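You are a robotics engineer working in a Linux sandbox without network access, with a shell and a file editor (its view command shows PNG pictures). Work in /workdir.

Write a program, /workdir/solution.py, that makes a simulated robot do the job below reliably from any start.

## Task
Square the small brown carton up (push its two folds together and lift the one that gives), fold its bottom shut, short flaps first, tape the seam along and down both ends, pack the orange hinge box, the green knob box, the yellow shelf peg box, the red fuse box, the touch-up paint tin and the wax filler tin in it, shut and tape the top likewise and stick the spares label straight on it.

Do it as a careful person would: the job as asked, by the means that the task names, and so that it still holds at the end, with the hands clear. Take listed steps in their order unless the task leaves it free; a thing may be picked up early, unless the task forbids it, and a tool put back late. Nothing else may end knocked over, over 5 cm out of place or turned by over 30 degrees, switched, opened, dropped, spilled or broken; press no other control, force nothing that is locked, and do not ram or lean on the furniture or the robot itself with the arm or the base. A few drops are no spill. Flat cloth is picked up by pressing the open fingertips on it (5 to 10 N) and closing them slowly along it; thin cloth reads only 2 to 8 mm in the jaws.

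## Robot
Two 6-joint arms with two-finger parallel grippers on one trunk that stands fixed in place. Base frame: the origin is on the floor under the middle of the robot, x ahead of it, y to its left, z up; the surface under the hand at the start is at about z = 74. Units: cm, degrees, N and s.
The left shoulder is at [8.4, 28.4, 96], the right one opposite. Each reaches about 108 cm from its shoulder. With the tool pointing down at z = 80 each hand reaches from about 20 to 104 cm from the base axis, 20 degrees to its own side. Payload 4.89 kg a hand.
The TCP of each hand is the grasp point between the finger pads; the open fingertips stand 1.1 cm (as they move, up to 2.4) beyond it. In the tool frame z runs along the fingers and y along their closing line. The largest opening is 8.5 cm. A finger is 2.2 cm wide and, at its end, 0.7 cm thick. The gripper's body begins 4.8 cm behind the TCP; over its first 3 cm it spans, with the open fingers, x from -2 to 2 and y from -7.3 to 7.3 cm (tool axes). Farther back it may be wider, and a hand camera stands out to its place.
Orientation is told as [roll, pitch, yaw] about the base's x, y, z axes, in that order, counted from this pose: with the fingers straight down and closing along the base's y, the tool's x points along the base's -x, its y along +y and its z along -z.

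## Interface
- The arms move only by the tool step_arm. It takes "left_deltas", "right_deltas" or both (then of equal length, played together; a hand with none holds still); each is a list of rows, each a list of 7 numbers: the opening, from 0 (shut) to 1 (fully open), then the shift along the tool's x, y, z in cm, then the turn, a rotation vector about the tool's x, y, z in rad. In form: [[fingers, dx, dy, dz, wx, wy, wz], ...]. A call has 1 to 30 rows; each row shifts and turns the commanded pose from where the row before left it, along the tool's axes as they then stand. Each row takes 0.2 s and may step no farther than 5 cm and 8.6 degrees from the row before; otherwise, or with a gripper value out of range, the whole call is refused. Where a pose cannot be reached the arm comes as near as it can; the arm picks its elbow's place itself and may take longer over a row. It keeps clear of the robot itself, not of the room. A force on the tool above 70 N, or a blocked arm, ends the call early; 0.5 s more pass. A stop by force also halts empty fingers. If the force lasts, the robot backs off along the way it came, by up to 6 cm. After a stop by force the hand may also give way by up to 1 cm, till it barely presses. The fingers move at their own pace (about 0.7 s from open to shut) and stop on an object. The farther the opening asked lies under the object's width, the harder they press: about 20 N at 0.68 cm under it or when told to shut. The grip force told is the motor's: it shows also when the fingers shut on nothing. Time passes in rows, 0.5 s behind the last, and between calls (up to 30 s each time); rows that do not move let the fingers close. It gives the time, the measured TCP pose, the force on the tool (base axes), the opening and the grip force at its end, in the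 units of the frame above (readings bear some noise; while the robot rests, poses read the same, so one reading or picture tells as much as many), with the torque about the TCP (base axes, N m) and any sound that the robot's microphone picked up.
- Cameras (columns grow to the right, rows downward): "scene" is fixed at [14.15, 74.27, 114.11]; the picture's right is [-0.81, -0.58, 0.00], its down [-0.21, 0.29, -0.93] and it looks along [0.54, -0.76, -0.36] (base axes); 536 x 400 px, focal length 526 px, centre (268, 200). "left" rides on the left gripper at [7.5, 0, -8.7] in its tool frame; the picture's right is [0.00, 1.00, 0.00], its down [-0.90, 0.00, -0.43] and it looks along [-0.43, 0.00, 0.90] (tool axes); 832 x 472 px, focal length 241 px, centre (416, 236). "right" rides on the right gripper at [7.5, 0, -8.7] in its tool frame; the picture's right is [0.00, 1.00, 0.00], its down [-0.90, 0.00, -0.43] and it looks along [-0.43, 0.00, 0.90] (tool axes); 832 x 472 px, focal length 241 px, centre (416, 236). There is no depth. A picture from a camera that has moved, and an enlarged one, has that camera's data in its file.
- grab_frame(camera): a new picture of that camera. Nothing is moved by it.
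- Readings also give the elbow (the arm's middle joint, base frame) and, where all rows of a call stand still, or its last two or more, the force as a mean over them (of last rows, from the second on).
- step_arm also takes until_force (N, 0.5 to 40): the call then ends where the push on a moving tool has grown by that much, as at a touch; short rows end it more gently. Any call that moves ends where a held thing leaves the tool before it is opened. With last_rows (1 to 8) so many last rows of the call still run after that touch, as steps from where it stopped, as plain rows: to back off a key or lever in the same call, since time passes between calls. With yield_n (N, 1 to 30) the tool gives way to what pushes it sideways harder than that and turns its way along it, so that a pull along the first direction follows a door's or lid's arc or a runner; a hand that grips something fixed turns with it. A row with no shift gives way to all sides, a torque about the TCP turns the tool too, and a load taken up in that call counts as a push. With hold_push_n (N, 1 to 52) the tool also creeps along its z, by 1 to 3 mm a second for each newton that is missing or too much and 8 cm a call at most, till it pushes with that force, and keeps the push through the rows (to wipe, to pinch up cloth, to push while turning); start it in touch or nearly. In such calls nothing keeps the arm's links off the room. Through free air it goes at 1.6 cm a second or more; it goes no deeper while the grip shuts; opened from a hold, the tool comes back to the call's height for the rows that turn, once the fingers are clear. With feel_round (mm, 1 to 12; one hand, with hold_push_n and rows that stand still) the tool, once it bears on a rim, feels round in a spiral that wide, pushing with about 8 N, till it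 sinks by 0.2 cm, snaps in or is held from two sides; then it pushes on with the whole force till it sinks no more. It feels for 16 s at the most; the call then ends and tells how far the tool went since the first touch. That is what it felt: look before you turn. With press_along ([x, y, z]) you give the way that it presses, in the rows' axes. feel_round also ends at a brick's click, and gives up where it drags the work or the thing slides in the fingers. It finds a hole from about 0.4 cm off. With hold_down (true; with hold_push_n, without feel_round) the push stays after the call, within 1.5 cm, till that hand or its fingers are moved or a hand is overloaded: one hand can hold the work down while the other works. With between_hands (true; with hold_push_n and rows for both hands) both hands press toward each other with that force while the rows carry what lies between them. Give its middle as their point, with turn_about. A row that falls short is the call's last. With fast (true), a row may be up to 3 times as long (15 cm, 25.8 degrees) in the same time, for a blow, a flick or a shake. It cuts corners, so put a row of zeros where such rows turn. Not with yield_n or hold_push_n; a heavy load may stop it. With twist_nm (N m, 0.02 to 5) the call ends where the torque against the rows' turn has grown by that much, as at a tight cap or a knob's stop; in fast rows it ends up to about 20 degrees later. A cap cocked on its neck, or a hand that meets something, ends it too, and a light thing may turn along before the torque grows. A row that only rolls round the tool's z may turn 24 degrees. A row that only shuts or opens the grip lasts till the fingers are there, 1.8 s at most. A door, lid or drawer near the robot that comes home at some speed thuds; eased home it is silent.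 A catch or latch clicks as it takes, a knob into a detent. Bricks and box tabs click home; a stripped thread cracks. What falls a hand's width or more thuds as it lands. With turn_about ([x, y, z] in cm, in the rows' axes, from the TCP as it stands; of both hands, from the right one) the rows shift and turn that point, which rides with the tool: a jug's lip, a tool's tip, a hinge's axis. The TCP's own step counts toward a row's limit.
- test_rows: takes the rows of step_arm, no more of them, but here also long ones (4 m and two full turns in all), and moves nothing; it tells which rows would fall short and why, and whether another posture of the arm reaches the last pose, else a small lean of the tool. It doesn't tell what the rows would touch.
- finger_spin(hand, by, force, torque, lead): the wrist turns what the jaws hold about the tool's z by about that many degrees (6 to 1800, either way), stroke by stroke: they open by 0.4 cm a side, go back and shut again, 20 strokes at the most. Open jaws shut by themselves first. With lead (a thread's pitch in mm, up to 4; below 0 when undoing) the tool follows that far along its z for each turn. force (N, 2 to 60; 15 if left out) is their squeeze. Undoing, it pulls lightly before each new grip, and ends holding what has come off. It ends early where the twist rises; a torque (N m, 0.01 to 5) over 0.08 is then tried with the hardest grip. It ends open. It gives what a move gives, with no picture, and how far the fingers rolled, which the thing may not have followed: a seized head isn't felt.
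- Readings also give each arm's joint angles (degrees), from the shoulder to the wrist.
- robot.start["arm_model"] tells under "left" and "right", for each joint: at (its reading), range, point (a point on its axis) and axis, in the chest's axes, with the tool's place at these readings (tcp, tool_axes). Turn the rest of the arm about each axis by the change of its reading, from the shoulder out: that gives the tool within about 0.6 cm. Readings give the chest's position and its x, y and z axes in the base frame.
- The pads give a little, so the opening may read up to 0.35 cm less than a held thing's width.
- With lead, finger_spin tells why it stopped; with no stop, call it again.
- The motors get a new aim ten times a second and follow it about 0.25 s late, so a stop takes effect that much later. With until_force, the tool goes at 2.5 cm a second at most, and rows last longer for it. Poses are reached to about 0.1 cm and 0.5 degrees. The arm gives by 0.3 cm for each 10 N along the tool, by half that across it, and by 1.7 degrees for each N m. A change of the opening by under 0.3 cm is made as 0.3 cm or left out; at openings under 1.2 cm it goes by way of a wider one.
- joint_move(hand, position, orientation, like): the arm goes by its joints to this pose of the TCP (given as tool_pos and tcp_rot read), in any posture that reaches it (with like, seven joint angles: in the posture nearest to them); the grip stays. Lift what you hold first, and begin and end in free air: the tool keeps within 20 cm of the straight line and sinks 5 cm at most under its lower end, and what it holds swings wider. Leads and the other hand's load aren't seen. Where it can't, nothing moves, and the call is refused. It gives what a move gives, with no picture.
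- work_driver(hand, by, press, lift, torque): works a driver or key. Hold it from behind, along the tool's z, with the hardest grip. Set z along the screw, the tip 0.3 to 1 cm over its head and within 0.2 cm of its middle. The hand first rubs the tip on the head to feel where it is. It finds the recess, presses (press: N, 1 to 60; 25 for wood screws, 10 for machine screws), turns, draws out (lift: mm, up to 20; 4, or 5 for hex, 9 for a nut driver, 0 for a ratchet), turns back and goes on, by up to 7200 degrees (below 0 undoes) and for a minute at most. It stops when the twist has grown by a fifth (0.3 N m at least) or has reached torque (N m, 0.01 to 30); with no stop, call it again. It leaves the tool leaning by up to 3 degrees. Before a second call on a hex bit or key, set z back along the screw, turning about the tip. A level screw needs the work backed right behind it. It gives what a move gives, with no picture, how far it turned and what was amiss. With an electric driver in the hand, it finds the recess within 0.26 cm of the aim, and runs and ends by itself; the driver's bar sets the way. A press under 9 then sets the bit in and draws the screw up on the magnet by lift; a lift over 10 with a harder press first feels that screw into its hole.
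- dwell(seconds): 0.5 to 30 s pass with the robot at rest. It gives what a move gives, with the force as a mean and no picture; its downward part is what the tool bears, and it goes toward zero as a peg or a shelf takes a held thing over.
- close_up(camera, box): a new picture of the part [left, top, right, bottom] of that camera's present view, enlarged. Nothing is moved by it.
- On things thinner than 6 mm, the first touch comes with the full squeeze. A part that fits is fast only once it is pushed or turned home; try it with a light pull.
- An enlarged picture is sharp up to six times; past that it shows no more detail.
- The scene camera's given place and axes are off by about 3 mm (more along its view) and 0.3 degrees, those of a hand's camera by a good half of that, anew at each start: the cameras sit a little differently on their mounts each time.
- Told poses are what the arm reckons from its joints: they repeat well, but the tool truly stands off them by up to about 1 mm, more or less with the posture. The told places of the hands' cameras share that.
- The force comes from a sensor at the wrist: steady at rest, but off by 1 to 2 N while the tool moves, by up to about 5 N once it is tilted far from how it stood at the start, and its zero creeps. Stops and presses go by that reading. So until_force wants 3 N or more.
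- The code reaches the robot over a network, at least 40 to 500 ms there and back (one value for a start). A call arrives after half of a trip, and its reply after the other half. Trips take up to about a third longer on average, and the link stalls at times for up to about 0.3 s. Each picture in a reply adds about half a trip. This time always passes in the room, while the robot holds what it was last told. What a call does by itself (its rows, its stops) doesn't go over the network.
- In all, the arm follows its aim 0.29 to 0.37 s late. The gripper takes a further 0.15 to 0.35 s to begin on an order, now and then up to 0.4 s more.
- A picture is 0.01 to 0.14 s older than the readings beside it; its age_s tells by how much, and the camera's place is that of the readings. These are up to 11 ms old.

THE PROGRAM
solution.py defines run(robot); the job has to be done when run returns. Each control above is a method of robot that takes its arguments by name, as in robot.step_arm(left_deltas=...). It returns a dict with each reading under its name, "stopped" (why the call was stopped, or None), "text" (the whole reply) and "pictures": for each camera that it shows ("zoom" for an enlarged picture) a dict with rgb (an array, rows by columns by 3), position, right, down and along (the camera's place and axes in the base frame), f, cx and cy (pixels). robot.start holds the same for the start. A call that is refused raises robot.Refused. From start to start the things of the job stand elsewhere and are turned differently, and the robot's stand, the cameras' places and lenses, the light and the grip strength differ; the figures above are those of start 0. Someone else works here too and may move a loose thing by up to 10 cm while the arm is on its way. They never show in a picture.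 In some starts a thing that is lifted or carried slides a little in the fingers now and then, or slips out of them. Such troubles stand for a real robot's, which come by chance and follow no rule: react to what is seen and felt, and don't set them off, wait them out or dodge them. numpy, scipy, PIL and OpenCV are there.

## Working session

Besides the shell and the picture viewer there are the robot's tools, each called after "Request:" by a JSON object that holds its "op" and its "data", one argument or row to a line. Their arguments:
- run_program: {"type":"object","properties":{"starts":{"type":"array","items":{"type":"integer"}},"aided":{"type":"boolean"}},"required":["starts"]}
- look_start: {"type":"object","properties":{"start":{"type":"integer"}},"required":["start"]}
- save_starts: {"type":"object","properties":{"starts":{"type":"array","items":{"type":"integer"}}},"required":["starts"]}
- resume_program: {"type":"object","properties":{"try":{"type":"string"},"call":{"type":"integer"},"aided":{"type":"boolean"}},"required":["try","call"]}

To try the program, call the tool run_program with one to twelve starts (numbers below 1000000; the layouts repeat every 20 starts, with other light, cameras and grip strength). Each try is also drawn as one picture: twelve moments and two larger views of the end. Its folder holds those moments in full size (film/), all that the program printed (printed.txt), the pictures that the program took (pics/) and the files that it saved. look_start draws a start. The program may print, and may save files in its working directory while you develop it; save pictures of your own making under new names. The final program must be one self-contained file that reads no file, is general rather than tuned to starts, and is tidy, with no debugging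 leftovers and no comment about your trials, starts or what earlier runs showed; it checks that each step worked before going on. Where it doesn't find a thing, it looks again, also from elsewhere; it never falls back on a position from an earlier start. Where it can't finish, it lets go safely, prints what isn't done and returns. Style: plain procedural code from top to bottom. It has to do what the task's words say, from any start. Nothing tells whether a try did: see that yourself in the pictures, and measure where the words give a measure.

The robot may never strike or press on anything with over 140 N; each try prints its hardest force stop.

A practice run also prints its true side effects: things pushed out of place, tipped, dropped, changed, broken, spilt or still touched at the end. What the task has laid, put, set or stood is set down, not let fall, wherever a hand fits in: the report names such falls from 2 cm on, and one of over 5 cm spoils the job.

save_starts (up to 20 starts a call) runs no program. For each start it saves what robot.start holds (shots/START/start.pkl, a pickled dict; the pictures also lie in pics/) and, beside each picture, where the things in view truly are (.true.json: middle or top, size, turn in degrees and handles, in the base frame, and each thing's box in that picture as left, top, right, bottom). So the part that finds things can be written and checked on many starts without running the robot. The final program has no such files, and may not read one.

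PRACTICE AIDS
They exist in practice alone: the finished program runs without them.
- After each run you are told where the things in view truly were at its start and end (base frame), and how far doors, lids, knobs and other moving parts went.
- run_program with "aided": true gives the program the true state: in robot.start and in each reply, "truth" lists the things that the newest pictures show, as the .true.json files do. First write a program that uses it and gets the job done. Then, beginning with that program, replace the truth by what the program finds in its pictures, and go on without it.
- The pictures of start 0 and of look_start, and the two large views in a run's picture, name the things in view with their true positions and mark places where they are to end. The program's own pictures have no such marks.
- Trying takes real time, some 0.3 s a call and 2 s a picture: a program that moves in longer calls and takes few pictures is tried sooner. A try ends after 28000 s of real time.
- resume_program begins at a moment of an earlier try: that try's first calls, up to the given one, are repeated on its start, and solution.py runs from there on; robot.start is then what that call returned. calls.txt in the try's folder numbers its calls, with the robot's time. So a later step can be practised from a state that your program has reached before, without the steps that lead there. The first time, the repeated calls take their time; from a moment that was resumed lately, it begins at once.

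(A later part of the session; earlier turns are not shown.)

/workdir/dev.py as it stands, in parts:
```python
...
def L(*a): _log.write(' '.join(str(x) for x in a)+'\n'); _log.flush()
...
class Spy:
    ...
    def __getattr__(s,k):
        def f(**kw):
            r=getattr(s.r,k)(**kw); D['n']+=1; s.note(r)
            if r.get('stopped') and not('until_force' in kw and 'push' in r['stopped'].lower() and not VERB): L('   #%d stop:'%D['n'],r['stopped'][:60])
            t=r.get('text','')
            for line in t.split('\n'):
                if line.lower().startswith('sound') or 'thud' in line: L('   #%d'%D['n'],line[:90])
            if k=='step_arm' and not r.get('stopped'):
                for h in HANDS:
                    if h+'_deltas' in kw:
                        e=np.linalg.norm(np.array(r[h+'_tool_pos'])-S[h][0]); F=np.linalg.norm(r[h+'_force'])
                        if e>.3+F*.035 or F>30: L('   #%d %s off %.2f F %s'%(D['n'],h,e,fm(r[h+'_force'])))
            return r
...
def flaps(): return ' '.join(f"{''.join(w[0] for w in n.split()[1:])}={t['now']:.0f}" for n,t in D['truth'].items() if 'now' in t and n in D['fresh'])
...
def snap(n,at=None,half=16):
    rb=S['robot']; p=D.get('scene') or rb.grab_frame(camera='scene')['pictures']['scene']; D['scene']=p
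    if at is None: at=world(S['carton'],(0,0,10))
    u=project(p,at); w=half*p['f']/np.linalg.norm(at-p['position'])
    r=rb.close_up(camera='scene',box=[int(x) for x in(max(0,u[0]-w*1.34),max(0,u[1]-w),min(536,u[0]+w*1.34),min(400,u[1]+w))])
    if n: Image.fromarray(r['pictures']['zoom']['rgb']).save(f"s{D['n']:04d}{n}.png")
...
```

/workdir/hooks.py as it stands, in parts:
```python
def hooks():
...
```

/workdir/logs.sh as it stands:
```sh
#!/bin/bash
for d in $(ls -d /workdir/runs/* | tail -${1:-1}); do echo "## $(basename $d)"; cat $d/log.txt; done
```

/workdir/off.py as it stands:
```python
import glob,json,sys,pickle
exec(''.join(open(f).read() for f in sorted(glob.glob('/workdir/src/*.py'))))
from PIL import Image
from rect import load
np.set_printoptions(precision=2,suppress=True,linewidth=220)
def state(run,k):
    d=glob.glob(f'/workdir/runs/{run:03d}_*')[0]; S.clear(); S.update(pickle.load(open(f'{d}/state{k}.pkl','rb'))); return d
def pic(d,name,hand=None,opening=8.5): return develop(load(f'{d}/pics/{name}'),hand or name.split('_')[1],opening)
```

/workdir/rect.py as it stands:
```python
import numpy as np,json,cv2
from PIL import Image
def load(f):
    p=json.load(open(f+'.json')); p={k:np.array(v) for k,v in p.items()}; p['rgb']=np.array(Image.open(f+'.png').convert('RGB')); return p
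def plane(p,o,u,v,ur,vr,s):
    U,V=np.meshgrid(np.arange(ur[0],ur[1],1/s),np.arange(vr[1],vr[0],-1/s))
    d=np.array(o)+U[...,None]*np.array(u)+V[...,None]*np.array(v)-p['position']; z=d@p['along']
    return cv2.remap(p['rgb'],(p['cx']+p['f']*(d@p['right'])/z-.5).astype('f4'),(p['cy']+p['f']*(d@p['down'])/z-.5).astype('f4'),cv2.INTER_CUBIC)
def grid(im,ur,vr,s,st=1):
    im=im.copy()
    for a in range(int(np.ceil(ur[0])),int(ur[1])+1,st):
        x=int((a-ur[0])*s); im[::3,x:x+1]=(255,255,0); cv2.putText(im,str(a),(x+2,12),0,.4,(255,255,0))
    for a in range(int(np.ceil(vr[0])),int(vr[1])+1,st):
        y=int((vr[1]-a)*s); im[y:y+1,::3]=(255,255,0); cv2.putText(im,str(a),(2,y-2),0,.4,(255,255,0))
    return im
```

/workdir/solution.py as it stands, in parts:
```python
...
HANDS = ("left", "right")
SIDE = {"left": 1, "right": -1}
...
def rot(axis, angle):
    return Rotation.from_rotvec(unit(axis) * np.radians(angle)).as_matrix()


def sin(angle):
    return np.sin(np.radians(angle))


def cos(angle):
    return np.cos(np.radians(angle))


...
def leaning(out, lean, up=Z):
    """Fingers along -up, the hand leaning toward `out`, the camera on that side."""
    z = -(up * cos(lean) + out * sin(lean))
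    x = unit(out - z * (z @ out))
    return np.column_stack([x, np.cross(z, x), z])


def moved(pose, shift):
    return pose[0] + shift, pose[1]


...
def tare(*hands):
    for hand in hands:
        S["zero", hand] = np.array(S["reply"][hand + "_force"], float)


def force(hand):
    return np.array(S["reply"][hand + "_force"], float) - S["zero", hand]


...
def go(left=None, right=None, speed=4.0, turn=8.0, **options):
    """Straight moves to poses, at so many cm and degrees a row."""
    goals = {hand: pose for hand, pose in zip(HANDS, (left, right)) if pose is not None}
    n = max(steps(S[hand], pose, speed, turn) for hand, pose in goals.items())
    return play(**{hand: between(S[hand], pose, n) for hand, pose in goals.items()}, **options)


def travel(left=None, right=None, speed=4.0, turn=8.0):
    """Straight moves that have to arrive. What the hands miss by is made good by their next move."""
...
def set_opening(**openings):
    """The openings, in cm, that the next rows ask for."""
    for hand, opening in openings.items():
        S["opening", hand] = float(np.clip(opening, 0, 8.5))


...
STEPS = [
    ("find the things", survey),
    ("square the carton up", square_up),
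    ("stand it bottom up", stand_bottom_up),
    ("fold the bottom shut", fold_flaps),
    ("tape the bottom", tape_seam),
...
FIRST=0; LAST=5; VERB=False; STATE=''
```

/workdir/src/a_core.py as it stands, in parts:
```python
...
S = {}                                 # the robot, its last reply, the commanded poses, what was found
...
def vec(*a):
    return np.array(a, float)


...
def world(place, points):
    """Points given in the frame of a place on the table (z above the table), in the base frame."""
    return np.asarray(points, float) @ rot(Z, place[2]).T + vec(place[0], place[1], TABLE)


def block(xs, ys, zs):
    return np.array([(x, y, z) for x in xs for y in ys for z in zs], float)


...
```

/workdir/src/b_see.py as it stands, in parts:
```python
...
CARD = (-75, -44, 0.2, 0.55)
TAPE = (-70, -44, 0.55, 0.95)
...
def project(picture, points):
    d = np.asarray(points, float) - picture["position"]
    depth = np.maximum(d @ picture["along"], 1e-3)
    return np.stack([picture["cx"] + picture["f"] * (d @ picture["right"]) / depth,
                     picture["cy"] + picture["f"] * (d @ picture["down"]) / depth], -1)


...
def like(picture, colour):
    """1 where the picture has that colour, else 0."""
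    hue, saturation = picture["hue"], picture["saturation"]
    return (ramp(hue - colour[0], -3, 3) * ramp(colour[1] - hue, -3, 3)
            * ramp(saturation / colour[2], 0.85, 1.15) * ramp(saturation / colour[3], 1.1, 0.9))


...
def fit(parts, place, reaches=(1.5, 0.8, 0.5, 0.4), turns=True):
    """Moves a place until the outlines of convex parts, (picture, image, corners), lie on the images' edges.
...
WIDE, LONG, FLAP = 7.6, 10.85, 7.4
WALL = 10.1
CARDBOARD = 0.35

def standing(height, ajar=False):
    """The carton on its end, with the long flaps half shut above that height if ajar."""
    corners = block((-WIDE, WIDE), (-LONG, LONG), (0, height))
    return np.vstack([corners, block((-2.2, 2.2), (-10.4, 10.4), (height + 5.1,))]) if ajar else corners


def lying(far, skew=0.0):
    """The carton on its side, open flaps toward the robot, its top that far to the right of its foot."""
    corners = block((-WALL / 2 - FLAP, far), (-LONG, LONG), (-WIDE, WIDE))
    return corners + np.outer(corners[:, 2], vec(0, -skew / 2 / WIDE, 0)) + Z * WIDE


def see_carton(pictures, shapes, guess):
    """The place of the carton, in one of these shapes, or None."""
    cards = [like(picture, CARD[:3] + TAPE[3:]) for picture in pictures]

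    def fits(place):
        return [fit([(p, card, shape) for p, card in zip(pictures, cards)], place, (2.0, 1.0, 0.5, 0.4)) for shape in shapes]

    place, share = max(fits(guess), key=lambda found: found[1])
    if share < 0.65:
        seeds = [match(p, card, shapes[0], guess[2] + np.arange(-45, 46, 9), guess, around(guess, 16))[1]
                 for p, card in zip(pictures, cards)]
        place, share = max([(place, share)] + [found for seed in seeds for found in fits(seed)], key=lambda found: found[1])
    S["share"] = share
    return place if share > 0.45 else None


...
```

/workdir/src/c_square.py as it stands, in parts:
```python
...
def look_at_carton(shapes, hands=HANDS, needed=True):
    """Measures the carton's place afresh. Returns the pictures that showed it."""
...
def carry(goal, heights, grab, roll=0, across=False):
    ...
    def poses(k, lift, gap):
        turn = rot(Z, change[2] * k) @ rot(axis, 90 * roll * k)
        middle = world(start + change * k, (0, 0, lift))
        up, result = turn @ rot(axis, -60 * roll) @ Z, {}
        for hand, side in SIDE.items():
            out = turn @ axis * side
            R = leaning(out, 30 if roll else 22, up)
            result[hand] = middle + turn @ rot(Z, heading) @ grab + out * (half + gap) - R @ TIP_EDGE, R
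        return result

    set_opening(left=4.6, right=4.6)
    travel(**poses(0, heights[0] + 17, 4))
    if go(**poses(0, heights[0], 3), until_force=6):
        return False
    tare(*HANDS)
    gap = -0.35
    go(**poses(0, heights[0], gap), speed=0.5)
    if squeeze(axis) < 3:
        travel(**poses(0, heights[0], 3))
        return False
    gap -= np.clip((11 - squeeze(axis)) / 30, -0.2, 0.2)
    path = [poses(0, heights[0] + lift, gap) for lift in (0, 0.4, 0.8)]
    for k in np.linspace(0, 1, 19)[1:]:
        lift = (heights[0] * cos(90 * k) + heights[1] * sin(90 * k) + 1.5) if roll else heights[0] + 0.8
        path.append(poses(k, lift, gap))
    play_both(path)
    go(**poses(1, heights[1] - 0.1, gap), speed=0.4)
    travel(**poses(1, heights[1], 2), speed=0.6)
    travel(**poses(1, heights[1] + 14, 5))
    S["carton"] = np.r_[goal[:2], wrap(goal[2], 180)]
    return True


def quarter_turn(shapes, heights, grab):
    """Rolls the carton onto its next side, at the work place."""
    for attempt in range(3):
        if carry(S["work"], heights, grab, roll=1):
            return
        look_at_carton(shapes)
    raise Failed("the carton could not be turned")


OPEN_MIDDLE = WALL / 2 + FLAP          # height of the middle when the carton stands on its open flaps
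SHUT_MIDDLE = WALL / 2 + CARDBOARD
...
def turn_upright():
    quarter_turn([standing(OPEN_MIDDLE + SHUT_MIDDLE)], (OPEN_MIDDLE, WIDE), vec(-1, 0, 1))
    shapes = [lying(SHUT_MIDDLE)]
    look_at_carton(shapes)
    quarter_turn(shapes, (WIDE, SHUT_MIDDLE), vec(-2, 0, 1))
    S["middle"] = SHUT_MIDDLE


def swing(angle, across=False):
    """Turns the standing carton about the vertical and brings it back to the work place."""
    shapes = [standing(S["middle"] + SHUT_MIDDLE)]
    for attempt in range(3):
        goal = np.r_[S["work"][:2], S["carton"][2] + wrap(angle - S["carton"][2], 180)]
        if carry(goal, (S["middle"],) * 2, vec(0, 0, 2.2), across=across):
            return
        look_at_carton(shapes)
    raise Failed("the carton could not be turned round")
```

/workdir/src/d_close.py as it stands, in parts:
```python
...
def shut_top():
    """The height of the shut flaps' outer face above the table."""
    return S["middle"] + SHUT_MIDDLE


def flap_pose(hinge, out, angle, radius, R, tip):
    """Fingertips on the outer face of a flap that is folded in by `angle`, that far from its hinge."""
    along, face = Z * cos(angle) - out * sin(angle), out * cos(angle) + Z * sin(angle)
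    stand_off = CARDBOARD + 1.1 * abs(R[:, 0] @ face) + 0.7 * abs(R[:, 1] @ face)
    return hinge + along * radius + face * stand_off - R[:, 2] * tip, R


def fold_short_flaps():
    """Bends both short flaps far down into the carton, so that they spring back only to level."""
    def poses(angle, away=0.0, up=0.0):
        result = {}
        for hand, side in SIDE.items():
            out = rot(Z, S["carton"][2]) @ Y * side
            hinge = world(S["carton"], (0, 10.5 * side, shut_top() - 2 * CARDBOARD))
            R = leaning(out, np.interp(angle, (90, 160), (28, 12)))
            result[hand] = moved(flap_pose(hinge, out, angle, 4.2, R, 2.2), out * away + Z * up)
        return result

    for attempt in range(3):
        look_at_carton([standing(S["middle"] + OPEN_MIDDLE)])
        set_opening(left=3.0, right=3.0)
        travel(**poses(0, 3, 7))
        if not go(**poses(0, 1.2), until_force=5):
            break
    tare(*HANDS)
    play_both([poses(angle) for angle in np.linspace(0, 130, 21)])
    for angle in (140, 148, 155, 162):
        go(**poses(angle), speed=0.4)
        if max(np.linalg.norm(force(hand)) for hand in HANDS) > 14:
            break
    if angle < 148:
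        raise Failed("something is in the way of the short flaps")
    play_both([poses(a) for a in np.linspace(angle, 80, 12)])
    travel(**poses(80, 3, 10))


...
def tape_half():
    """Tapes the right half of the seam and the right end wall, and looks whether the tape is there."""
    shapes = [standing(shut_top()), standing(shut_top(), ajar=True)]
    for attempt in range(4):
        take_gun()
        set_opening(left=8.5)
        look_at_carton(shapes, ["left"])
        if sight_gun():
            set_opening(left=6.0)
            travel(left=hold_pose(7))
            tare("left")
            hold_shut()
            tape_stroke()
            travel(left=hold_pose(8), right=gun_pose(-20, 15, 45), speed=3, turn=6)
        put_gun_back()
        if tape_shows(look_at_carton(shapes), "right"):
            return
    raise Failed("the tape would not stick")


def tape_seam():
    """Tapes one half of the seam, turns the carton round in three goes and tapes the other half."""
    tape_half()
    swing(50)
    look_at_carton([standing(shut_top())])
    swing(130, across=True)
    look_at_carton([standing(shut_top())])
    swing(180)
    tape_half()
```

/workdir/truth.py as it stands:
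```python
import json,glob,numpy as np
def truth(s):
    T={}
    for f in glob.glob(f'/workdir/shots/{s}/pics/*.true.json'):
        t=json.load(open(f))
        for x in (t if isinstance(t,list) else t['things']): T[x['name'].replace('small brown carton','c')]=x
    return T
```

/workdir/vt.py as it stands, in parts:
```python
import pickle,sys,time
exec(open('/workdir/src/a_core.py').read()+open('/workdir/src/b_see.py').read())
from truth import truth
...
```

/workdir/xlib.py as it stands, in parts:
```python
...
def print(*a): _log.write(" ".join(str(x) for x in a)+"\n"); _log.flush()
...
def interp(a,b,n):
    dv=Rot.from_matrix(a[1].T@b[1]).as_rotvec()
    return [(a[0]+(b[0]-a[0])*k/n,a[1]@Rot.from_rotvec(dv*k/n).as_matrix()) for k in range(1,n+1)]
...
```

```bash
cd /workdir; ./logs.sh 4 | cut -c1-150
```

```text
## 048_start0
== 0 find the things (call 0, clock 0, real 0) 
  #4 see_flat 63.41,-6.87,-0.00
  #4 see_gun 56.92,-36.82,1.88 true {'handles': [[57.1, -37.2, 76.9]], 'yaw': 2.0}
  #4 see_label 69.04,-49.24,-0.12 true {'centre': [69.3, -49.5, 81.5], 'yaw': -90.0}
== 1 square the carton up (call 4, clock 3, real 5) 
  #7 see_flat 63.35,-7.26,-0.24
  #7 roomier_place -3.0,-1.5,0.0 edge 44.8
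   #11 stop: stopped in row 3 (right hand): the held thing left the tool;
  #16 see_flat 60.61,-8.81,-0.03
  #16 roomier_place 0.0,0.0,0.0 edge 44.8
   #19 stop: stopped in row 8 (left hand): the force on the tool changed 
  #30 see_carton 60.44,-3.48,0.14 share 0.88 true c 60.7,-1.8,74.2 y-90.0 t0 bbf=0 rbf=-0 bw=102 btf=0 lw=78 rtf=-0 rw=78
  #30 work_place 63.0,-0.8,0.0 room 15.0
== 2 stand it bottom up (call 30, clock 58, real 77) 
   #36 stop: stopped in row 4 (left hand): the held thing left the tool; 
  #38 carry True
== 3 fold the bottom shut (call 38, clock 81, real 102) 
  #42 see_carton 62.70,-0.93,0.01 share 0.74 true c 55.4,-0.8,86.4 y-89.0 t90 bbf=0 rbf=-0 bw=91 fbf=0 lbf=0 lw=89 rw=89
  #55 see_carton 62.67,-0.59,0.41 share 0.65 true c 55.4,-0.4,86.4 y-88.0 t90 bbf=0 rbf=90 bw=92 fbf=0 lbf=81 lw=88 rw=88
  #61 fold_long_flaps Falsebbf=5 rbf=90 bw=89 fbf=11 lbf=81 lw=91 rw=91
  #64 see_carton None share 0.36 true c 55.0,-0.1,86.4 y-93.0 t90 bbf=5 rbf=90 bw=89 fbf=11 lbf=81 lw=91 rw=91
  #67 see_carton None share 0.38 true c 55.0,-0.1,86.4 y-93.0 t90 bbf=5 rbf=90 bw=89 fbf=11 lbf=81 lw=91 rw=91
FAILED #67 Failed('the carton does not stand as it should')
== end (call 67, clock 122, real 150) {'left': (49, 'j5', 59), 'right': (48, 'j5', 57)}
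## 048_start2
== 0 find the things (call 0, clock 0, real 0) 
  #4 see_flat 74.56,-4.97,20.59
  #4 see_gun 69.90,-31.44,5.40 true {'handles': [[69.5, -31.6, 76.9]], 'yaw': 5.0}
  #4 see_label 83.12,-45.78,-14.22 true {'centre': [83.0, -45.9, 81.5], 'yaw': -104.0}
== 1 square the carton up (call 4, clock 3, real 5) 
  #7 see_flat 74.46,-4.89,19.56
  #7 roomier_place -1.0,3.0,0.0 edge 60.2
  #15 see_flat 73.53,-2.06,20.21
  #15 roomier_place 0.0,0.0,0.0 edge 60.2
   #18 stop: stopped in row 8 (left hand): the force on the tool changed 
  #29 see_carton 71.75,2.83,20.50 share 0.56 true c 71.1,4.5,74.2 y-69.0 t0 bbf=0 rbf=-0 bw=102 lw=78 ltf=0 btf=0 rw=78
  #29 work_place 72.2,3.0,0.0 room 19.3
== 2 stand it bottom up (call 29, clock 57, real 79) 
  #36 carry True
== 3 fold the bottom shut (call 36, clock 80, real 102) 
  #40 see_carton 72.20,3.26,-0.72 share 0.57 true c 64.8,3.1,86.4 y-90.0 t90 bbf=0 rbf=-0 fbf=0 lbf=0 bw=90 lw=90 rw=90
  #53 see_carton 72.19,3.34,-0.56 share 0.63 true c 64.8,3.3,86.4 y-90.0 t90 bbf=0 rbf=83 fbf=0 lbf=85 bw=91 lw=89 rw=89
  #63 fold_long_flaps Truebbf=43 rbf=86 fbf=42 lbf=86 bw=90 lw=90 rw=90
== 4 tape the bottom (call 63, clock 124, real 156) 
  #66 see_gun 69.78,-31.42,4.91 true {'handles': [[69.5, -31.6, 76.9]], 'yaw': 5.0}
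  #71 take_gun w 2.21
  #73 see_carton 72.64,3.14,-4.06 share 0.85 true c 65.1,3.5,86.4 y-94.0 t90 bbf=43 rbf=86 fbf=42 lbf=86 bw=90 lw=90
  #75 sight_gun True lean 35.3 {'tilt': 86}
  #79 hold_shut 0.2,-2.6,14.8 z -1.10
   #82 stop: stopped in row 23 (right hand): the force on the tool change
   #86 stop: stopped in row 18 (right hand): the force on the tool change
  #89 hold_shut 1.6,1.9,15.2 z -0.88
  #108 tape_stroke roller -0.63,-0.72,0.00
   #109 stop: stopped in row 4 (left hand): the held thing left the tool; 
   #113 stop: stopped in row 12 (right hand): the force on the tool change
   #115 right off 0.43 F 0.6,2.3,-0.1
  #119 see_carton 72.51,3.19,-4.07 share 0.71 true c 65.1,3.6,86.4 y-94.0 t90 bbf=90 rbf=90 fbf=90 lbf=90 bw=90 lw=90 rw=90
  #119 tape_shows True
   #126 left off 10.76 F -1.1,-0.3,-0.6
   #126 right off 12.07 F -0.2,-2.1,0.2
   #127 left off 8.06 F 0.0,-0.1,-1.1
   #127 right off 11.22 F -1.3,-1.9,-0.4
   #128 left off 5.42 F -0.4,-0.9,-0.7
   #128 right off 10.68 F -0.9,-2.2,0.5
FAILED #128 Failed('a hand did not get to its place (out of reach)')
== end (call 128, clock 246, real 304) {'left': (48, 'j5', 64), 'right': (-1, 'j3', 126)}
## 048_start3
== 0 find the things (call 0, clock 0, real 0) 
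  #4 see_flat 72.13,-7.15,0.09
  #4 see_gun 67.17,-37.32,-1.53 true {'handles': [[67.1, -37.4, 76.9]], 'yaw': -1.0}
  #4 see_label 89.23,-52.27,38.52 true {'centre': [89.5, -52.2, 81.5], 'yaw': -51.0}
== 1 square the carton up (call 4, clock 3, real 6) 
  #7 see_flat 72.14,-7.20,-0.41
  #7 roomier_place 0.0,-0.5,0.0 edge 55.2
   #10 stop: stopped in row 8 (left hand): the force on the tool changed 
   #16 stop: stopped in row 7 (left hand): the held thing left the tool; 
   #18 right off 0.54 F -0.1,0.0,-0.2
  #22 see_carton 72.14,-1.93,-0.04 share 0.86 true c 72.1,-0.4,74.2 y-90.0 t0 rbf=-0 bw=101 bbf=0 btf=0 lw=79 rw=79 rtf=-0
  #22 work_place 67.0,0.8,0.0 room 15.0
== 2 stand it bottom up (call 22, clock 46, real 64) 
  #29 carry True
== 3 fold the bottom shut (call 29, clock 68, real 86) 
  #33 see_carton 67.05,0.68,-0.08 share 0.65 true c 59.5,0.7,86.4 y-90.0 t90 rbf=-0 bw=90 bbf=0 fbf=0 lw=90 lbf=0 rw=90
  #46 see_carton 67.03,1.01,0.19 share 0.69 true c 59.5,1.1,86.4 y-89.0 t90 rbf=89 bw=91 bbf=0 fbf=0 lw=89 lbf=82 rw=89
  #56 fold_long_flaps Truerbf=89 bw=90 bbf=42 fbf=44 lw=90 lbf=86 rw=90
== 4 tape the bottom (call 56, clock 114, real 138) 
  #59 see_gun 67.21,-37.43,-1.55 true {'handles': [[67.1, -37.4, 76.9]], 'yaw': -1.0}
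  #64 take_gun w 2.20
  #66 see_carton 66.82,1.04,-3.49 share 0.88 true c 59.3,1.6,86.4 y-93.0 t90 rbf=89 bw=90 bbf=42 fbf=44 lw=90 lbf=86
  #70 sight_gun True lean 44.3 {'tilt': 90}
  #74 hold_shut -0.5,-2.9,15.2 z -1.12
   #77 stop: stopped in row 18 (right hand): the force on the tool change
   #81 stop: stopped in row 17 (right hand): the force on the tool change
  #84 hold_shut 1.7,2.3,14.5 z -0.84
   #85 stop: stopped in row 1 (left hand): the held thing left the tool; 
  #104 tape_stroke roller -0.20,-0.13,0.00
   #108 stop: stopped in row 12 (right hand): the force on the tool change
   #110 right off 0.38 F -1.1,1.8,-0.9
  #114 see_carton 66.86,2.07,-3.60 share 0.77 true c 59.4,2.6,86.4 y-93.0 t90 rbf=90 bw=90 bbf=89 fbf=90 lw=90 lbf=90 rw=90
  #114 tape_shows True
  #121 carry True
  #124 see_carton 67.06,0.71,50.00 share 0.89 true c 62.2,-5.0,86.4 y-40.0 t90 rbf=90 bw=90 bbf=89 fbf=90 lw=90 lbf=90 rw=90
  #131 carry True
  #134 see_carton 66.99,0.66,-49.53 share 0.85 true c 71.7,-5.0,86.4 y40.0 t90 rbf=90 bw=90 bbf=89 fbf=90 lw=90 lbf=90 rw=90
  #141 carry True
  #145 see_gun 67.34,-37.53,-2.37 true {'handles': [[67.3, -37.5, 76.9]], 'yaw': -2.0}
  #150 take_gun w 2.20
  #152 see_carton 67.11,0.68,0.14 share 0.75 true c 74.4,0.8,86.4 y90.0 t90 rbf=90 bw=90 bbf=89 fbf=90 lbf=90 rw=90
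  #154 sight_gun True lean 43.0 {'tilt': 94}
  #157 hold_shut 0.1,-1.6,14.8 z -1.08
   #160 stop: stopped in row 19 (right hand): the force on the tool change
   #164 stop: stopped in row 18 (right hand): the force on the tool change
  #167 hold_shut -0.7,1.4,15.1 z -1.00
  #188 tape_stroke roller -0.35,0.07,0.00
   #189 stop: stopped in row 4 (left hand): the held thing left the tool; 
   #193 stop: stopped in row 12 (right hand): the force on the tool change
  #199 see_carton 67.12,0.89,-0.06 share 0.79 true c 74.5,1.0,86.4 y90.0 t90 rbf=90 bw=90 bbf=90 fbf=90 lw=90 lbf=90 rw=90
  #199 tape_shows True
== 5 stand it upright (call 199, clock 398, real 491) {'left': (0, 'j3', 135), 'right': (3, 'j3', 121)}
  #206 carry True
  #209 see_carton 66.97,0.83,-0.06 share 0.76 true c 67.0,0.7,74.2 y90.0 t0 rbf=90 bw=90 bbf=90 btf=1 lw=90 lbf=90 rw=90
  #216 carry True
== end (call 216, clock 446, real 537) {'left': (34, 'j3', 210), 'right': (35, 'j3', 210)}
## 048_start7
== 0 find the things (call 0, clock 0, real 0) 
  #4 see_flat 62.09,8.14,2.32
  #4 see_gun 63.10,-33.65,-5.68 true {'handles': [[63.1, -33.7, 76.9]], 'yaw': -6.0}
  #4 see_label 66.15,-49.11,-11.43 true {'centre': [66.3, -49.1, 81.5], 'yaw': -101.0}
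== 1 square the carton up (call 4, clock 4, real 6) 
  #7 see_flat 61.95,8.27,2.54
  #7 roomier_place 0.0,0.0,0.0 edge 45.0
   #10 stop: stopped in row 8 (left hand): the force on the tool changed 
  #21 see_carton 61.68,13.56,2.93 share 0.83 true c 61.7,15.2,74.2 y-87.0 t0 bw=101 btf=0 bbf=0 lw=79 ltf=0 rw=79 rbf=-0
  #21 work_place 63.0,3.0,0.0 room 19.3
== 2 stand it bottom up (call 21, clock 46, real 63) 
  #28 carry True
== 3 fold the bottom shut (call 28, clock 69, real 86) 
  #32 see_carton 62.87,2.72,-0.63 share 0.78 true c 55.5,3.0,86.4 y-91.0 t90 bw=89 bbf=0 fbf=0 lw=91 lbf=0 rw=91 rbf=-0
  #45 see_carton 62.83,2.38,-0.01 share 0.70 true c 55.5,2.7,86.4 y-90.0 t90 bw=91 bbf=0 fbf=0 lw=89 lbf=86 rw=89 rbf=84
  #55 fold_long_flaps Truebw=90 bbf=44 fbf=43 lw=90 lbf=86 rw=90 rbf=86
== 4 tape the bottom (call 55, clock 116, real 139) 
  #58 see_gun 62.92,-33.48,-5.88 true {'handles': [[63.1, -33.7, 76.9]], 'yaw': -6.0}
  #63 take_gun w 2.21
  #65 see_carton 63.30,2.10,-4.44 share 0.86 true c 56.0,3.0,86.4 y-94.0 t90 bw=90 bbf=44 fbf=43 lw=90 lbf=86 rbf=86
  #69 sight_gun True lean 43.5 {'tilt': 91}
  #73 hold_shut -1.3,-2.2,14.7 z -1.14
   #76 stop: stopped in row 17 (right hand): the force on the tool change
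   #80 stop: stopped in row 15 (right hand): the force on the tool change
  #83 hold_shut 0.2,-1.0,13.1 z -0.92
  #106 tape_stroke roller 0.02,-0.01,0.00
   #107 stop: stopped in row 4 (left hand): the held thing left the tool; 
   #111 stop: stopped in row 13 (right hand): the force on the tool change
   #113 right off 0.40 F -0.2,-0.2,-1.5
  #117 see_carton 63.26,2.25,-5.08 share 0.78 true c 55.9,3.2,86.4 y-95.0 t90 bw=90 bbf=90 fbf=90 lw=90 lbf=90 rw=90 rbf=90
  #117 tape_shows True
  #124 carry True
  #127 see_carton 63.01,2.66,49.79 share 0.90 true c 58.3,-2.7,86.4 y-40.0 t90 bw=90 bbf=90 fbf=90 lw=90 lbf=90 rw=90 rbf=90
  #134 carry True
  #137 see_carton 62.95,2.56,-50.13 share 0.91 true c 67.6,-2.8,86.4 y40.0 t90 bw=90 bbf=90 fbf=90 lw=90 lbf=90 rw=90 rbf=90
  #144 carry True
  #148 see_gun 62.87,-33.20,-6.77 true {'handles': [[63.1, -33.4, 76.9]], 'yaw': -6.0}
  #153 take_gun w 2.21
  #155 see_carton 62.64,2.51,-0.54 share 0.74 true c 70.2,2.9,86.4 y90.0 t90 bw=90 bbf=90 fbf=90 lbf=90 rw=90 rbf=90
  #159 sight_gun True lean 44.7 {'tilt': 91}
  #162 hold_shut -0.8,-0.7,15.2 z -1.03
   #165 stop: stopped in row 17 (right hand): the force on the tool change
   #169 stop: stopped in row 16 (right hand): the force on the tool change
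  #172 hold_shut -1.0,1.3,14.5 z -1.06
  #191 tape_stroke roller -0.05,0.07,0.00
   #192 stop: stopped in row 4 (left hand): the held thing left the tool; 
   #196 stop: stopped in row 13 (right hand): the force on the tool change
   #198 right off 0.60 F -0.2,-0.2,-0.7
  #202 see_carton 62.60,2.76,-0.75 share 0.84 true c 70.1,3.0,86.4 y90.0 t90 bw=90 bbf=90 fbf=90 lw=90 lbf=90 rw=90 rbf=90
  #202 tape_shows True
== 5 stand it upright (call 202, clock 398, real 490) {'left': (32, 'j3', 138), 'right': (8, 'j6', 193)}
  #209 carry True
  #212 see_carton 62.70,2.54,0.14 share 0.62 true c 63.0,3.0,74.2 y90.0 t0 bw=90 btf=1 bbf=90 lw=90 ltf=0 lbf=90 rw=90
  #219 carry True
== end (call 219, clock 446, real 536) {'left': (26, 'j3', 213), 'right': (30, 'j3', 213)}
```

```bash
cd /workdir
ls runs/048_start2/pics | grep png | tr '\n' ' '; echo; ls runs/048_start0/pics | grep png | tr '\n' ' '; cat > dbg.py <<'E'
from off import *
def overlay(p,mask,shape,place,crop=(276,40,556,320)):
    im=p['rgb'].copy(); m=np.dstack([np.uint8(mask*p['free']*255)]*3)
    for a in(im,m):
        cv2.polylines(a,[cv2.convexHull(np.int32(project(p,world(place,shape))*8))],True,(255,0,0),1,cv2.LINE_AA,3)
    return np.vstack([a[crop[1]:crop[3],crop[0]:crop[2]] for a in(im,m)])
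E
```

```text
000_left.png 000_right.png 000_scene.png 003_left.png 004_right.png 007_left.png 008_right.png 017_left.png 018_right.png 037_left.png 038_right.png 051_left.png 052_right.png 067_left.png 068_right.png 085_right.png 093_left.png 096_zoom.png 146_left.png 147_right.png 
000_left.png 000_right.png 000_scene.png 003_left.png 004_right.png 007_left.png 008_right.png 018_left.png 019_right.png 038_left.png 039_right.png 053_left.png 054_right.png 069_left.png 070_right.png 080_left.png 081_right.png 084_left.png 085_right.png 
```

```bash
cd /workdir && python3 - <<'E'
from dbg import *
out=[]
for run,names,place,shape in(('2',['037_left','038_right'],(71.75,2.83,20.5),lying(OPEN_MIDDLE,3)),('2',['051_left','052_right'],(72.2,3.1,0),standing(24.9)),('0',['080_left'],(62.4,-.5,-3),standing(24.9))):
    d='runs/048_start'+run; S.clear(); S.update(pickle.load(open(d+'/state2.pkl','rb')))
    for n in names:
        p=pic(d,n,opening=4.4); out.append(overlay(p,like(p,CARD[:3]+TAPE[3:]),shape,vec(*place),(286,40,546,320)))
Image.fromarray(np.hstack(out)).save('v/a.png')
E
```

```text
(no output)
```

View /workdir/v/a.png

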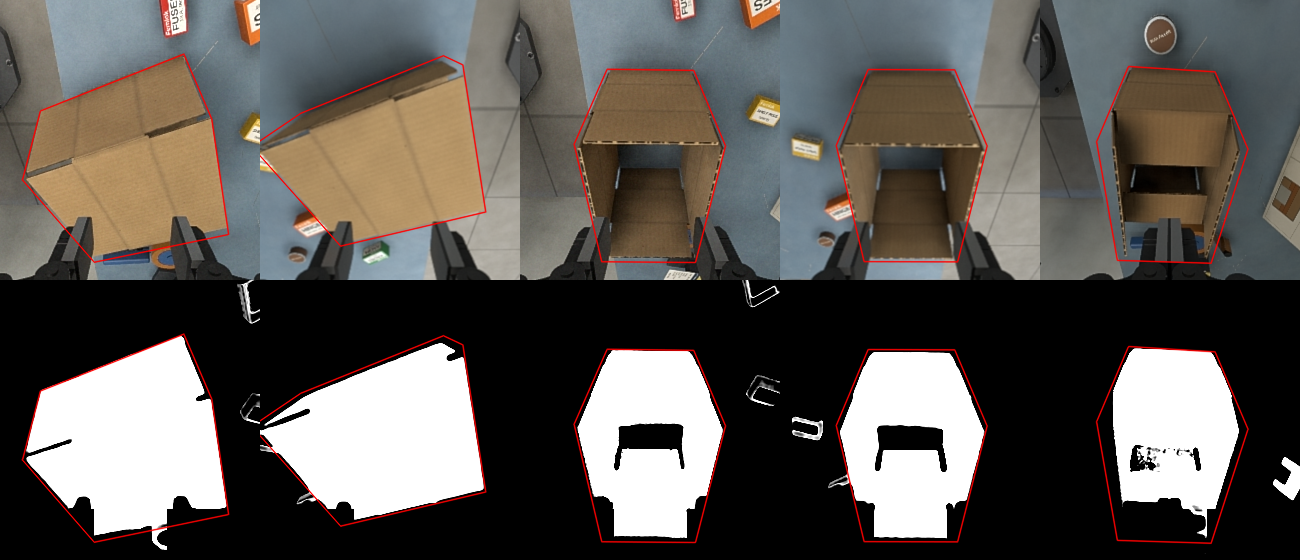

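```bash
cd /workdir && python3 - <<'E'
from truth import truth
for k,v in truth(0).items():
    if k.startswith('c'): print(k,v.get('size'),v.get('centre'))
import pickle
for s in range(20):
    D=pickle.load(open(f'shots/{s}/start.pkl','rb')); print(s,D['chest position'],end='; ')
E
cat kin.py | head -50
```

```text
c [21.0, 10.1, 0.4] [63.5, 0.2, 74.2]
c inside [19.8, 13.3] None
c back bottom flap None [54.7, -14.2, 75.1]
c right bottom flap None [55.1, -17.5, 74.4]
c back wall None [63.5, -14.2, 75.1]
c back top flap None [72.3, -14.2, 75.1]
c front bottom flap None [54.7, 0.2, 74.2]
c left bottom flap None [55.1, 3.5, 74.8]
0 [-0.01, 0.02, 95.99]; 1 [0.01, 0.01, 95.98]; 2 [0.0, -0.01, 96.01]; 3 [0.0, -0.01, 95.99]; 4 [-0.02, 0.01, 96.0]; 5 [-0.03, -0.01, 96.01]; 6 [0.01, 0.01, 96.01]; 7 [-0.01, -0.0, 96.01]; 8 [-0.0, -0.0, 95.99]; 9 [0.0, -0.0, 96.0]; 10 [-0.01, 0.02, 96.0]; 11 [0.03, -0.0, 95.99]; 12 [-0.01, -0.0, 95.99]; 13 [0.01, 0.01, 95.99]; 14 [-0.01, -0.0, 96.01]; 15 [0.01, 0.01, 95.99]; 16 [0.0, 0.0, 96.01]; 17 [-0.01, 0.02, 96.02]; 18 [-0.0, -0.02, 96.0]; 19 [0.01, -0.02, 96.0]; import numpy as np,pickle
from scipy.spatial.transform import Rotation as Rot
np.set_printoptions(precision=1,suppress=True,linewidth=200)
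D=pickle.load(open('/workdir/shots/0/start.pkl','rb')); M=D['arm_model']; CH=np.array([0,0,96.])
J=[0,1,3,4,5,6]
R0=np.diag([-1.,1,-1])
def ori(*r): return Rot.from_euler('xyz',r,degrees=True).as_matrix()@R0
def rot(axis,deg):
    axis=np.array(axis,float); return Rot.from_rotvec(axis/np.linalg.norm(axis)*np.radians(deg)).as_matrix()
X,Y,Z=np.eye(3); A=lambda *a: np.array(a,float)
def unit(v): return np.array(v,float)/np.linalg.norm(v)
def axes(z,y):
    z=unit(z); y=unit(np.array(y,float)-z*(z@np.array(y,float))); return np.column_stack([np.cross(y,z),y,z])
def rod(a,t):
    K=np.array([[0,-a[2],a[1]],[a[2],0,-a[0]],[-a[1],a[0],0]]); return np.eye(3)+np.sin(t)*K+(1-np.cos(t))*K@K
def fk(h,q):
    m=M[h]; R=np.eye(3); t=CH.copy(); P=[];Ax=[]
    for k,j in enumerate(J):
        a=unit(m['axis'][j]); p=np.array(m['point'][j]); P.append(R@p+t); Ax.append(R@a)
        r=rod(a,np.radians(q[k]-m['at'][j])); t=R@(p-r@p)+t; R=R@r
    return R@np.array(m['tcp'])+t,R@np.array(m['tool_axes']).T,np.array(P),np.array(Ax)
def home(h): return np.array([M[h]['at'][j] for j in J])
LIM=np.array([M['left']['range'][j] for j in J])
def ik(h,p,R,q=None,it=60):
    q=home(h) if q is None else np.array(q,float)
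    for i in range(it):
        a,Ra,P,Ax=fk(h,q); e=np.r_[p-a,20*Rot.from_matrix(R@Ra.T).as_rotvec()]
        if np.linalg.norm(e)<.01: break
        Jm=np.vstack([np.cross(Ax,a-P).T,20*Ax.T]); d=Jm.T@np.linalg.solve(Jm@Jm.T+.5*np.eye(6),e)
        d*=min(1,.3/np.abs(d).max()); q=q+np.degrees(d)
    return q,np.linalg.norm(e)
def track(h,poses,q=None):
    q=home(h) if q is None else q; out=[]
    for p,R in poses:
        a,Ra=fk(h,q)[:2]; dv=Rot.from_matrix(Ra.T@R).as_rotvec(); n=int(max(np.linalg.norm(dv)/.15,np.linalg.norm(p-a)/5))+1
        for k in range(1,n+1): q,e=ik(h,a+(p-a)*k/n,Ra@Rot.from_rotvec(dv*k/n).as_matrix(),q,20)
        out.append((q,e))
    return out
def show(h,poses,q=None):
    for (p,R),(q,e) in zip(poses,track(h,poses,q)):
        P=fk(h,q)[2]
        print(p,'q',q,'ERR' if e>.1 else '','LIM' if ((q<LIM[:,0])|(q>LIM[:,1])).any() else '','elb',P[2],'w1',P[3],'w2',P[4])
    return q
```

```bash
cd /workdir && python3 - <<'E'
from dbg import *
def shape(a,b,c,d):
    return np.vstack([block((-WIDE,WIDE),(-10.5,10.5),(7.4,17.5)),block((-7.25,7.25),(-LONG,LONG),(7.4,17.5)),block((-WIDE,WIDE),(-a,a),(0,24.9)),block((-b,b),(-LONG,LONG),(d,24.9-c))])
data=[]
for run,names,place in(('2',['051_left','052_right'],(72.2,3.1,0)),('0',['053_left','054_right'],(62.8,-.7,1))):
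    d='runs/048_start'+run; S.clear(); S.update(pickle.load(open(d+'/state2.pkl','rb')))
    ps=[pic(d,n,opening=4.4) for n in names]; data.append(([(p,like(p,CARD[:3]+TAPE[3:])) for p in ps],vec(*place)))
for a in(9.8,10.1,10.4):
  for b in(6.6,6.9,7.2):
    print(a,b,[ (np.round(r[0]-pl,2),round(r[1],2)) for pc,pl in data for r in [fit([(p,c,shape(a,b,.35,.35)) for p,c in pc],pl,(2,1,.5,.4))]])
E
```

```text
9.8 6.6 [(array([ 0.02,  0.13, -0.68]), np.float32(0.95)), (array([-0.14, -0.25, -0.2 ]), np.float32(0.88))]
9.8 6.9 [(array([ 0.02,  0.12, -0.68]), np.float32(0.95)), (array([-0.14, -0.24, -0.21]), np.float32(0.88))]
9.8 7.2 [(array([ 0.02,  0.12, -0.66]), np.float32(0.94)), (array([-0.14, -0.25, -0.26]), np.float32(0.88))]
10.1 6.6 [(array([ 0.02,  0.13, -0.69]), np.float32(0.95)), (array([-0.15, -0.25, -0.22]), np.float32(0.88))]
10.1 6.9 [(array([ 0.02,  0.12, -0.7 ]), np.float32(0.95)), (array([-0.15, -0.25, -0.23]), np.float32(0.87))]
10.1 7.2 [(array([ 0.02,  0.12, -0.69]), np.float32(0.94)), (array([-0.15, -0.25, -0.22]), np.float32(0.88))]
10.4 6.6 [(array([ 0.03,  0.13, -0.62]), np.float32(0.93)), (array([-0.14, -0.25, -0.29]), np.float32(0.92))]
10.4 6.9 [(array([ 0.03,  0.13, -0.64]), np.float32(0.93)), (array([-0.14, -0.26, -0.29]), np.float32(0.92))]
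10.4 7.2 [(array([ 0.03,  0.13, -0.63]), np.float32(0.92)), (array([-0.14, -0.26, -0.29]), np.float32(0.91))]
```

```bash
cd /workdir && cat > mk.py <<'E'
"""mk.py final | mk.py LAST [FIRST RUN[_startN] [@CALL]] [v] [x] -> solution.py   (x: append tmp_exp.py)"""
import sys,glob,pickle,base64,zlib
src=''.join(open(f).read() for f in sorted(glob.glob('/workdir/src/*.py')))
a=[x for x in sys.argv[1:] if x not in('v','x') and x[0]!='@']; at=[int(x[1:]) for x in sys.argv if x[0]=='@']
if a[0]!='final':
    st=''; first=0
    if len(a)>1:
        first=int(a[1]); r=a[2].split('_'); d=glob.glob(f'/workdir/runs/{int(r[0]):03d}_start'+(r[1] if r[1:] else '*'))[0]; s=pickle.load(open(f'{d}/state{first}.pkl','rb'))
        if at: s={k:v for k,v in s.items() if k not in('left','right') and k[0]!='opening'}; s['n']=at[0]
        st=base64.b64encode(zlib.compress(pickle.dumps(s))).decode()
        print('resume',d[9:],'call',s['n'])
    src+=open('/workdir/dev.py').read()+open('/workdir/hooks.py').read()+f"\nFIRST={first}; LAST={a[0]}; VERB={'v' in sys.argv}; STATE='{st}'\n"
    if 'x' in sys.argv: src+=open('/workdir/tmp_exp.py').read()
open('/workdir/solution.py','w').write(src); compile(src,'s','exec')
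E
python3 - <<'E'
s=open('src/b_see.py').read()
old=s[s.index("def standing("):s.index("def see_carton(")]
new='''def standing(long=90, short=90):
    """The carton on end, its upper long and short flaps folded in by these angles."""
    hinge = S["middle"] + WALL / 2
    x, y = WIDE - CARDBOARD - FLAP * sin(long) + CARDBOARD * cos(long), LONG - FLAP * sin(short)
    return np.vstack([block((-WIDE, WIDE), (-10.4, 10.4), (0.1, hinge)), block((-7.1, 7.1), (-LONG, LONG), (0.4, hinge - 0.2)),
                      block((-x, x), (-10.2, 10.2), (hinge + FLAP * cos(long) + CARDBOARD * sin(long),)),
                      block((-6.9, 6.9), (-y, y), (hinge - CARDBOARD + FLAP * cos(short),))])


def lying(far, skew=0.0):
    """The carton on its side, open flaps toward the robot, its top that far to the right of its foot."""
    ends = (-WALL / 2 - FLAP, far)
    corners = np.vstack([block(ends, (-10.3, 10.3), (-WIDE, WIDE)), block(ends, (-LONG, LONG), (-7, 7))])
    return corners + np.outer(corners[:, 2], vec(0, -skew / 2 / WIDE, 0)) + Z * WIDE


'''
s=s.replace(old,new); open('src/b_see.py','w').write(s)

s=open('src/c_square.py').read()
s=s.replace("quarter_turn([standing(OPEN_MIDDLE + SHUT_MIDDLE)],","quarter_turn([standing()],")
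s=s.replace('''    shapes = [standing(S["middle"] + SHUT_MIDDLE)]
''','').replace('''across=across):
            return
        look_at_carton(shapes)''','''across=across):
            return
        look_at_carton([standing()])''')
s=s.replace('''            R = leaning(out, 30 if roll else 22, up)
''','''            away = max(0, side * axis[0], side * (rot(Z, change[2]) @ axis)[0])
            R = leaning(out, 30 if roll else 22 - 20 * away, up)
''')
s=s.replace("travel(**poses(0, heights[0] + 17, 4))","travel(**poses(0, heights[0] + 11, 3))").replace("travel(**poses(1, heights[1] + 14, 5))","travel(**poses(1, heights[1] + 11, 3))")
open('src/c_square.py','w').write(s)

s=open('src/d_close.py').read()
s=s.replace('''    for attempt in range(3):
        look_at_carton([standing(S["middle"] + OPEN_MIDDLE)])
        set_opening(left=3.0''','''    for attempt in range(3):
        look_at_carton([standing(0, 0), standing(0, 85)])
        set_opening(left=3.0''')
s=s.replace('look_at_carton([standing(S["middle"] + OPEN_MIDDLE)])','look_at_carton([standing(0, 85), standing(10, 85)])')
s=s.replace("shapes = [standing(shut_top()), standing(shut_top(), ajar=True)]","shapes = [standing(), standing(44)]").replace("[standing(shut_top())]","[standing()]")
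s=s.replace("np.interp(angle, (90, 160), (28, 12))","np.interp(angle, (90, 170), (28, 7))").replace("for angle in (140, 148, 155, 162):","for angle in (143, 153, 162, 170):")
open('src/d_close.py','w').write(s)
s=open('dev.py').read()
s=s.replace("if r.get('stopped') and not('until_force' in kw and 'push' in r['stopped'].lower() and not VERB): L(","if r.get('stopped') and (VERB or not('until_force' in kw and 'changed' in r['stopped'] or 'left the tool' in r['stopped'])): L(")
s=s.replace("if e>.3+F*.035 or F>30:","if e>.6+F*.035 or F>30:")
open('dev.py','w').write(s)
E
cat > tmp_exp.py <<'E'
def exp():
    def poses(angle, away=0.0, up=0.0):
        result, turn = {}, rot(Z, S["carton"][2])
        for hand, side in SIDE.items():
            out = turn @ X * -side
            hinge = world(S["carton"], (-7.25 * side, 0.8 * side, shut_top() - CARDBOARD))
            radius = np.interp(angle, (10, 70), (6.0, 4.2))
            result[hand] = moved(flap_pose(hinge, out, angle, radius, leaning(turn @ Y * side, 42), 2.35), out * away + Z * up)
        return result
    look_at_carton([standing(0, 85), standing(10, 85)])
    set_opening(left=0, right=0)
    travel(**poses(0, 1.5, 6)); go(**poses(0, 1.2), until_force=5); tare(*HANDS)
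    for angle in (8,14,18,22,26,26,30,30,34,34,38,42,50):
        go(**poses(angle),speed=.3); snap('j' if angle in(22,34) else '',world(S['carton'],(0,0,20)),12); L(angle,flaps(),D['truth']['c']['yaw'])
        if max(np.linalg.norm(force(hand)) for hand in HANDS) > 40: break
STEPS[3]=('x',exp)
E
python3 mk.py 3 3 48_0 @52 v x
```

```text
resume runs/048_start0 call 52
```

Request:
{"op": "resume_program", "data": {
  "try": "048_start0",
  "call": 52,
  "aided": true
}}

```text
start 0: the program ran to its end; ended at 130 s after 32 calls; force stops 0; side effects: spares carton back bottom is still touched; spares carton front bottom is still touched; picture: runs/049_start0/film.png
truly, at the start (base frame, cm): small brown carton middle [63.5, 0.2, 74.2], turned -90.0 degrees; orange hinge box middle [85.9, 25.4, 75.8], turned 108.0 degrees; small brown carton inside top [59.0, 0.2, 81.6], turned -90.0 degrees; green knob box middle [52.3, 38.0, 75.8], turned -6.0 degrees; yellow shelf peg box middle [60.7, 36.8, 75.3], turned -38.0 degrees; red fuse box middle [51.3, 24.7, 75.4], turned 172.0 degrees; touch-up paint tin middle [73.4, 24.5, 76.0], turned -132.0 degrees; wax filler tin middle [61.2, 15.6, 75.2], turned 25.0 degrees; spares label middle [69.3, -49.5, 81.5], turned -90.0 degrees; small brown carton back bottom flap middle [54.7, -14.2, 75.1], turned to 0.0 degrees (shut 90.0, open 0.0); small brown carton right bottom flap middle [55.1, -17.5, 74.4], turned to -0.0 degrees (shut 90.0, open 0.0); small brown carton back wall middle [63.5, -14.2, 75.1], turned to 178.0 degrees (shut 90.0, open 0.0); blue tape gun middle [66.4, -35.1, 76.9], turned 2.0 degrees; small brown carton back top flap middle [72.3, -14.2, 75.1], turned to 0.0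 degrees (shut 90.0, open 0.0); small brown carton front bottom flap middle [54.7, 0.2, 74.2], turned to 0.0 degrees (shut 90.0, open 0.0); small brown carton left bottom flap middle [55.1, 3.5, 74.8], turned to 0.0 degrees (shut 90.0, open 0.0)
truly, at the end (base frame, cm): small brown carton middle [54.8, 0.0, 86.4], turned -93.0 degrees; orange hinge box middle [85.9, 25.4, 75.8], turned 108.0 degrees; small brown carton inside top [62.2, -0.4, 90.9], turned -93.0 degrees; green knob box middle [52.3, 38.0, 75.8], turned -6.0 degrees; yellow shelf peg box middle [60.7, 36.8, 75.3], turned -38.0 degrees; red fuse box middle [51.3, 24.7, 75.4], turned 172.0 degrees; touch-up paint tin middle [73.4, 24.5, 76.0], turned -132.0 degrees; wax filler tin middle [61.2, 15.6, 75.2], turned 25.0 degrees; spares label middle [69.3, -49.5, 81.5], turned -90.0 degrees; small brown carton back bottom flap middle [67.3, -0.6, 94.4], turned to 38.3 degrees (shut 90.0, open 0.0); small brown carton front bottom flap middle [57.4, -0.1, 94.0], turned to 45.8 degrees (shut 90.0, open 0.0); small brown carton left bottom flap middle [62.6, 6.6, 91.3], turned to 86.1 degrees (shut 90.0, open 0.0); small brown carton right bottom flap middle [61.7, -7.4, 91.1], turned to 89.9 degrees (shut 90.0, open 0.0); small brown carton back wall middle [69.6, -0.8, 86.4], turned to 89.7 degrees (shut 90.0, open 0.0); small brown carton left wall middle [62.8, 10.3, 86.4], turned to 90.3 degrees (shut 90.0, open 0.0); small brown carton right wall middle [61.5, -11.0, 86.4], turned to 90.3 degrees (shut 90.0, open 0.0)
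truly, parts that move: small brown carton back bottom flap turns from 90 (shut) to 0 (open) degrees: 0 at the start, 0 to 38.3 on the way, 38.3 at the end; small brown carton right bottom flap turns from 90 (shut) to 0 (open) degrees: -0 at the start, -0 to 164.3 on the way, 89.9 at the end; small brown carton back wall turns from 90 (shut) to 0 (open) degrees: 178 at the start, 45 to 178 on the way, 89.7 at the end; small brown carton back top flap turns from 90 (shut) to 0 (open) degrees: 0 at the start, 0 to 0.6 on the way, 0.5 at the end; small brown carton front bottom flap turns from 90 (shut) to 0 (open) degrees: 0 at the start, 0 to 45.8 on the way, 45.8 at the end; small brown carton left bottom flap turns from 90 (shut) to 0 (open) degrees: 0 at the start, 0 to 147.4 on the way, 86.1 at the end; small brown carton left wall turns from 90 (shut) to 0 (open) degrees: 2 at the start, 2 to 135 on the way, 90.3 at the end; small brown carton left top flap turns from 90 (shut) to 0 (open) degrees: 0 at the start, 0 to 0 on the way, 0 at the end
```

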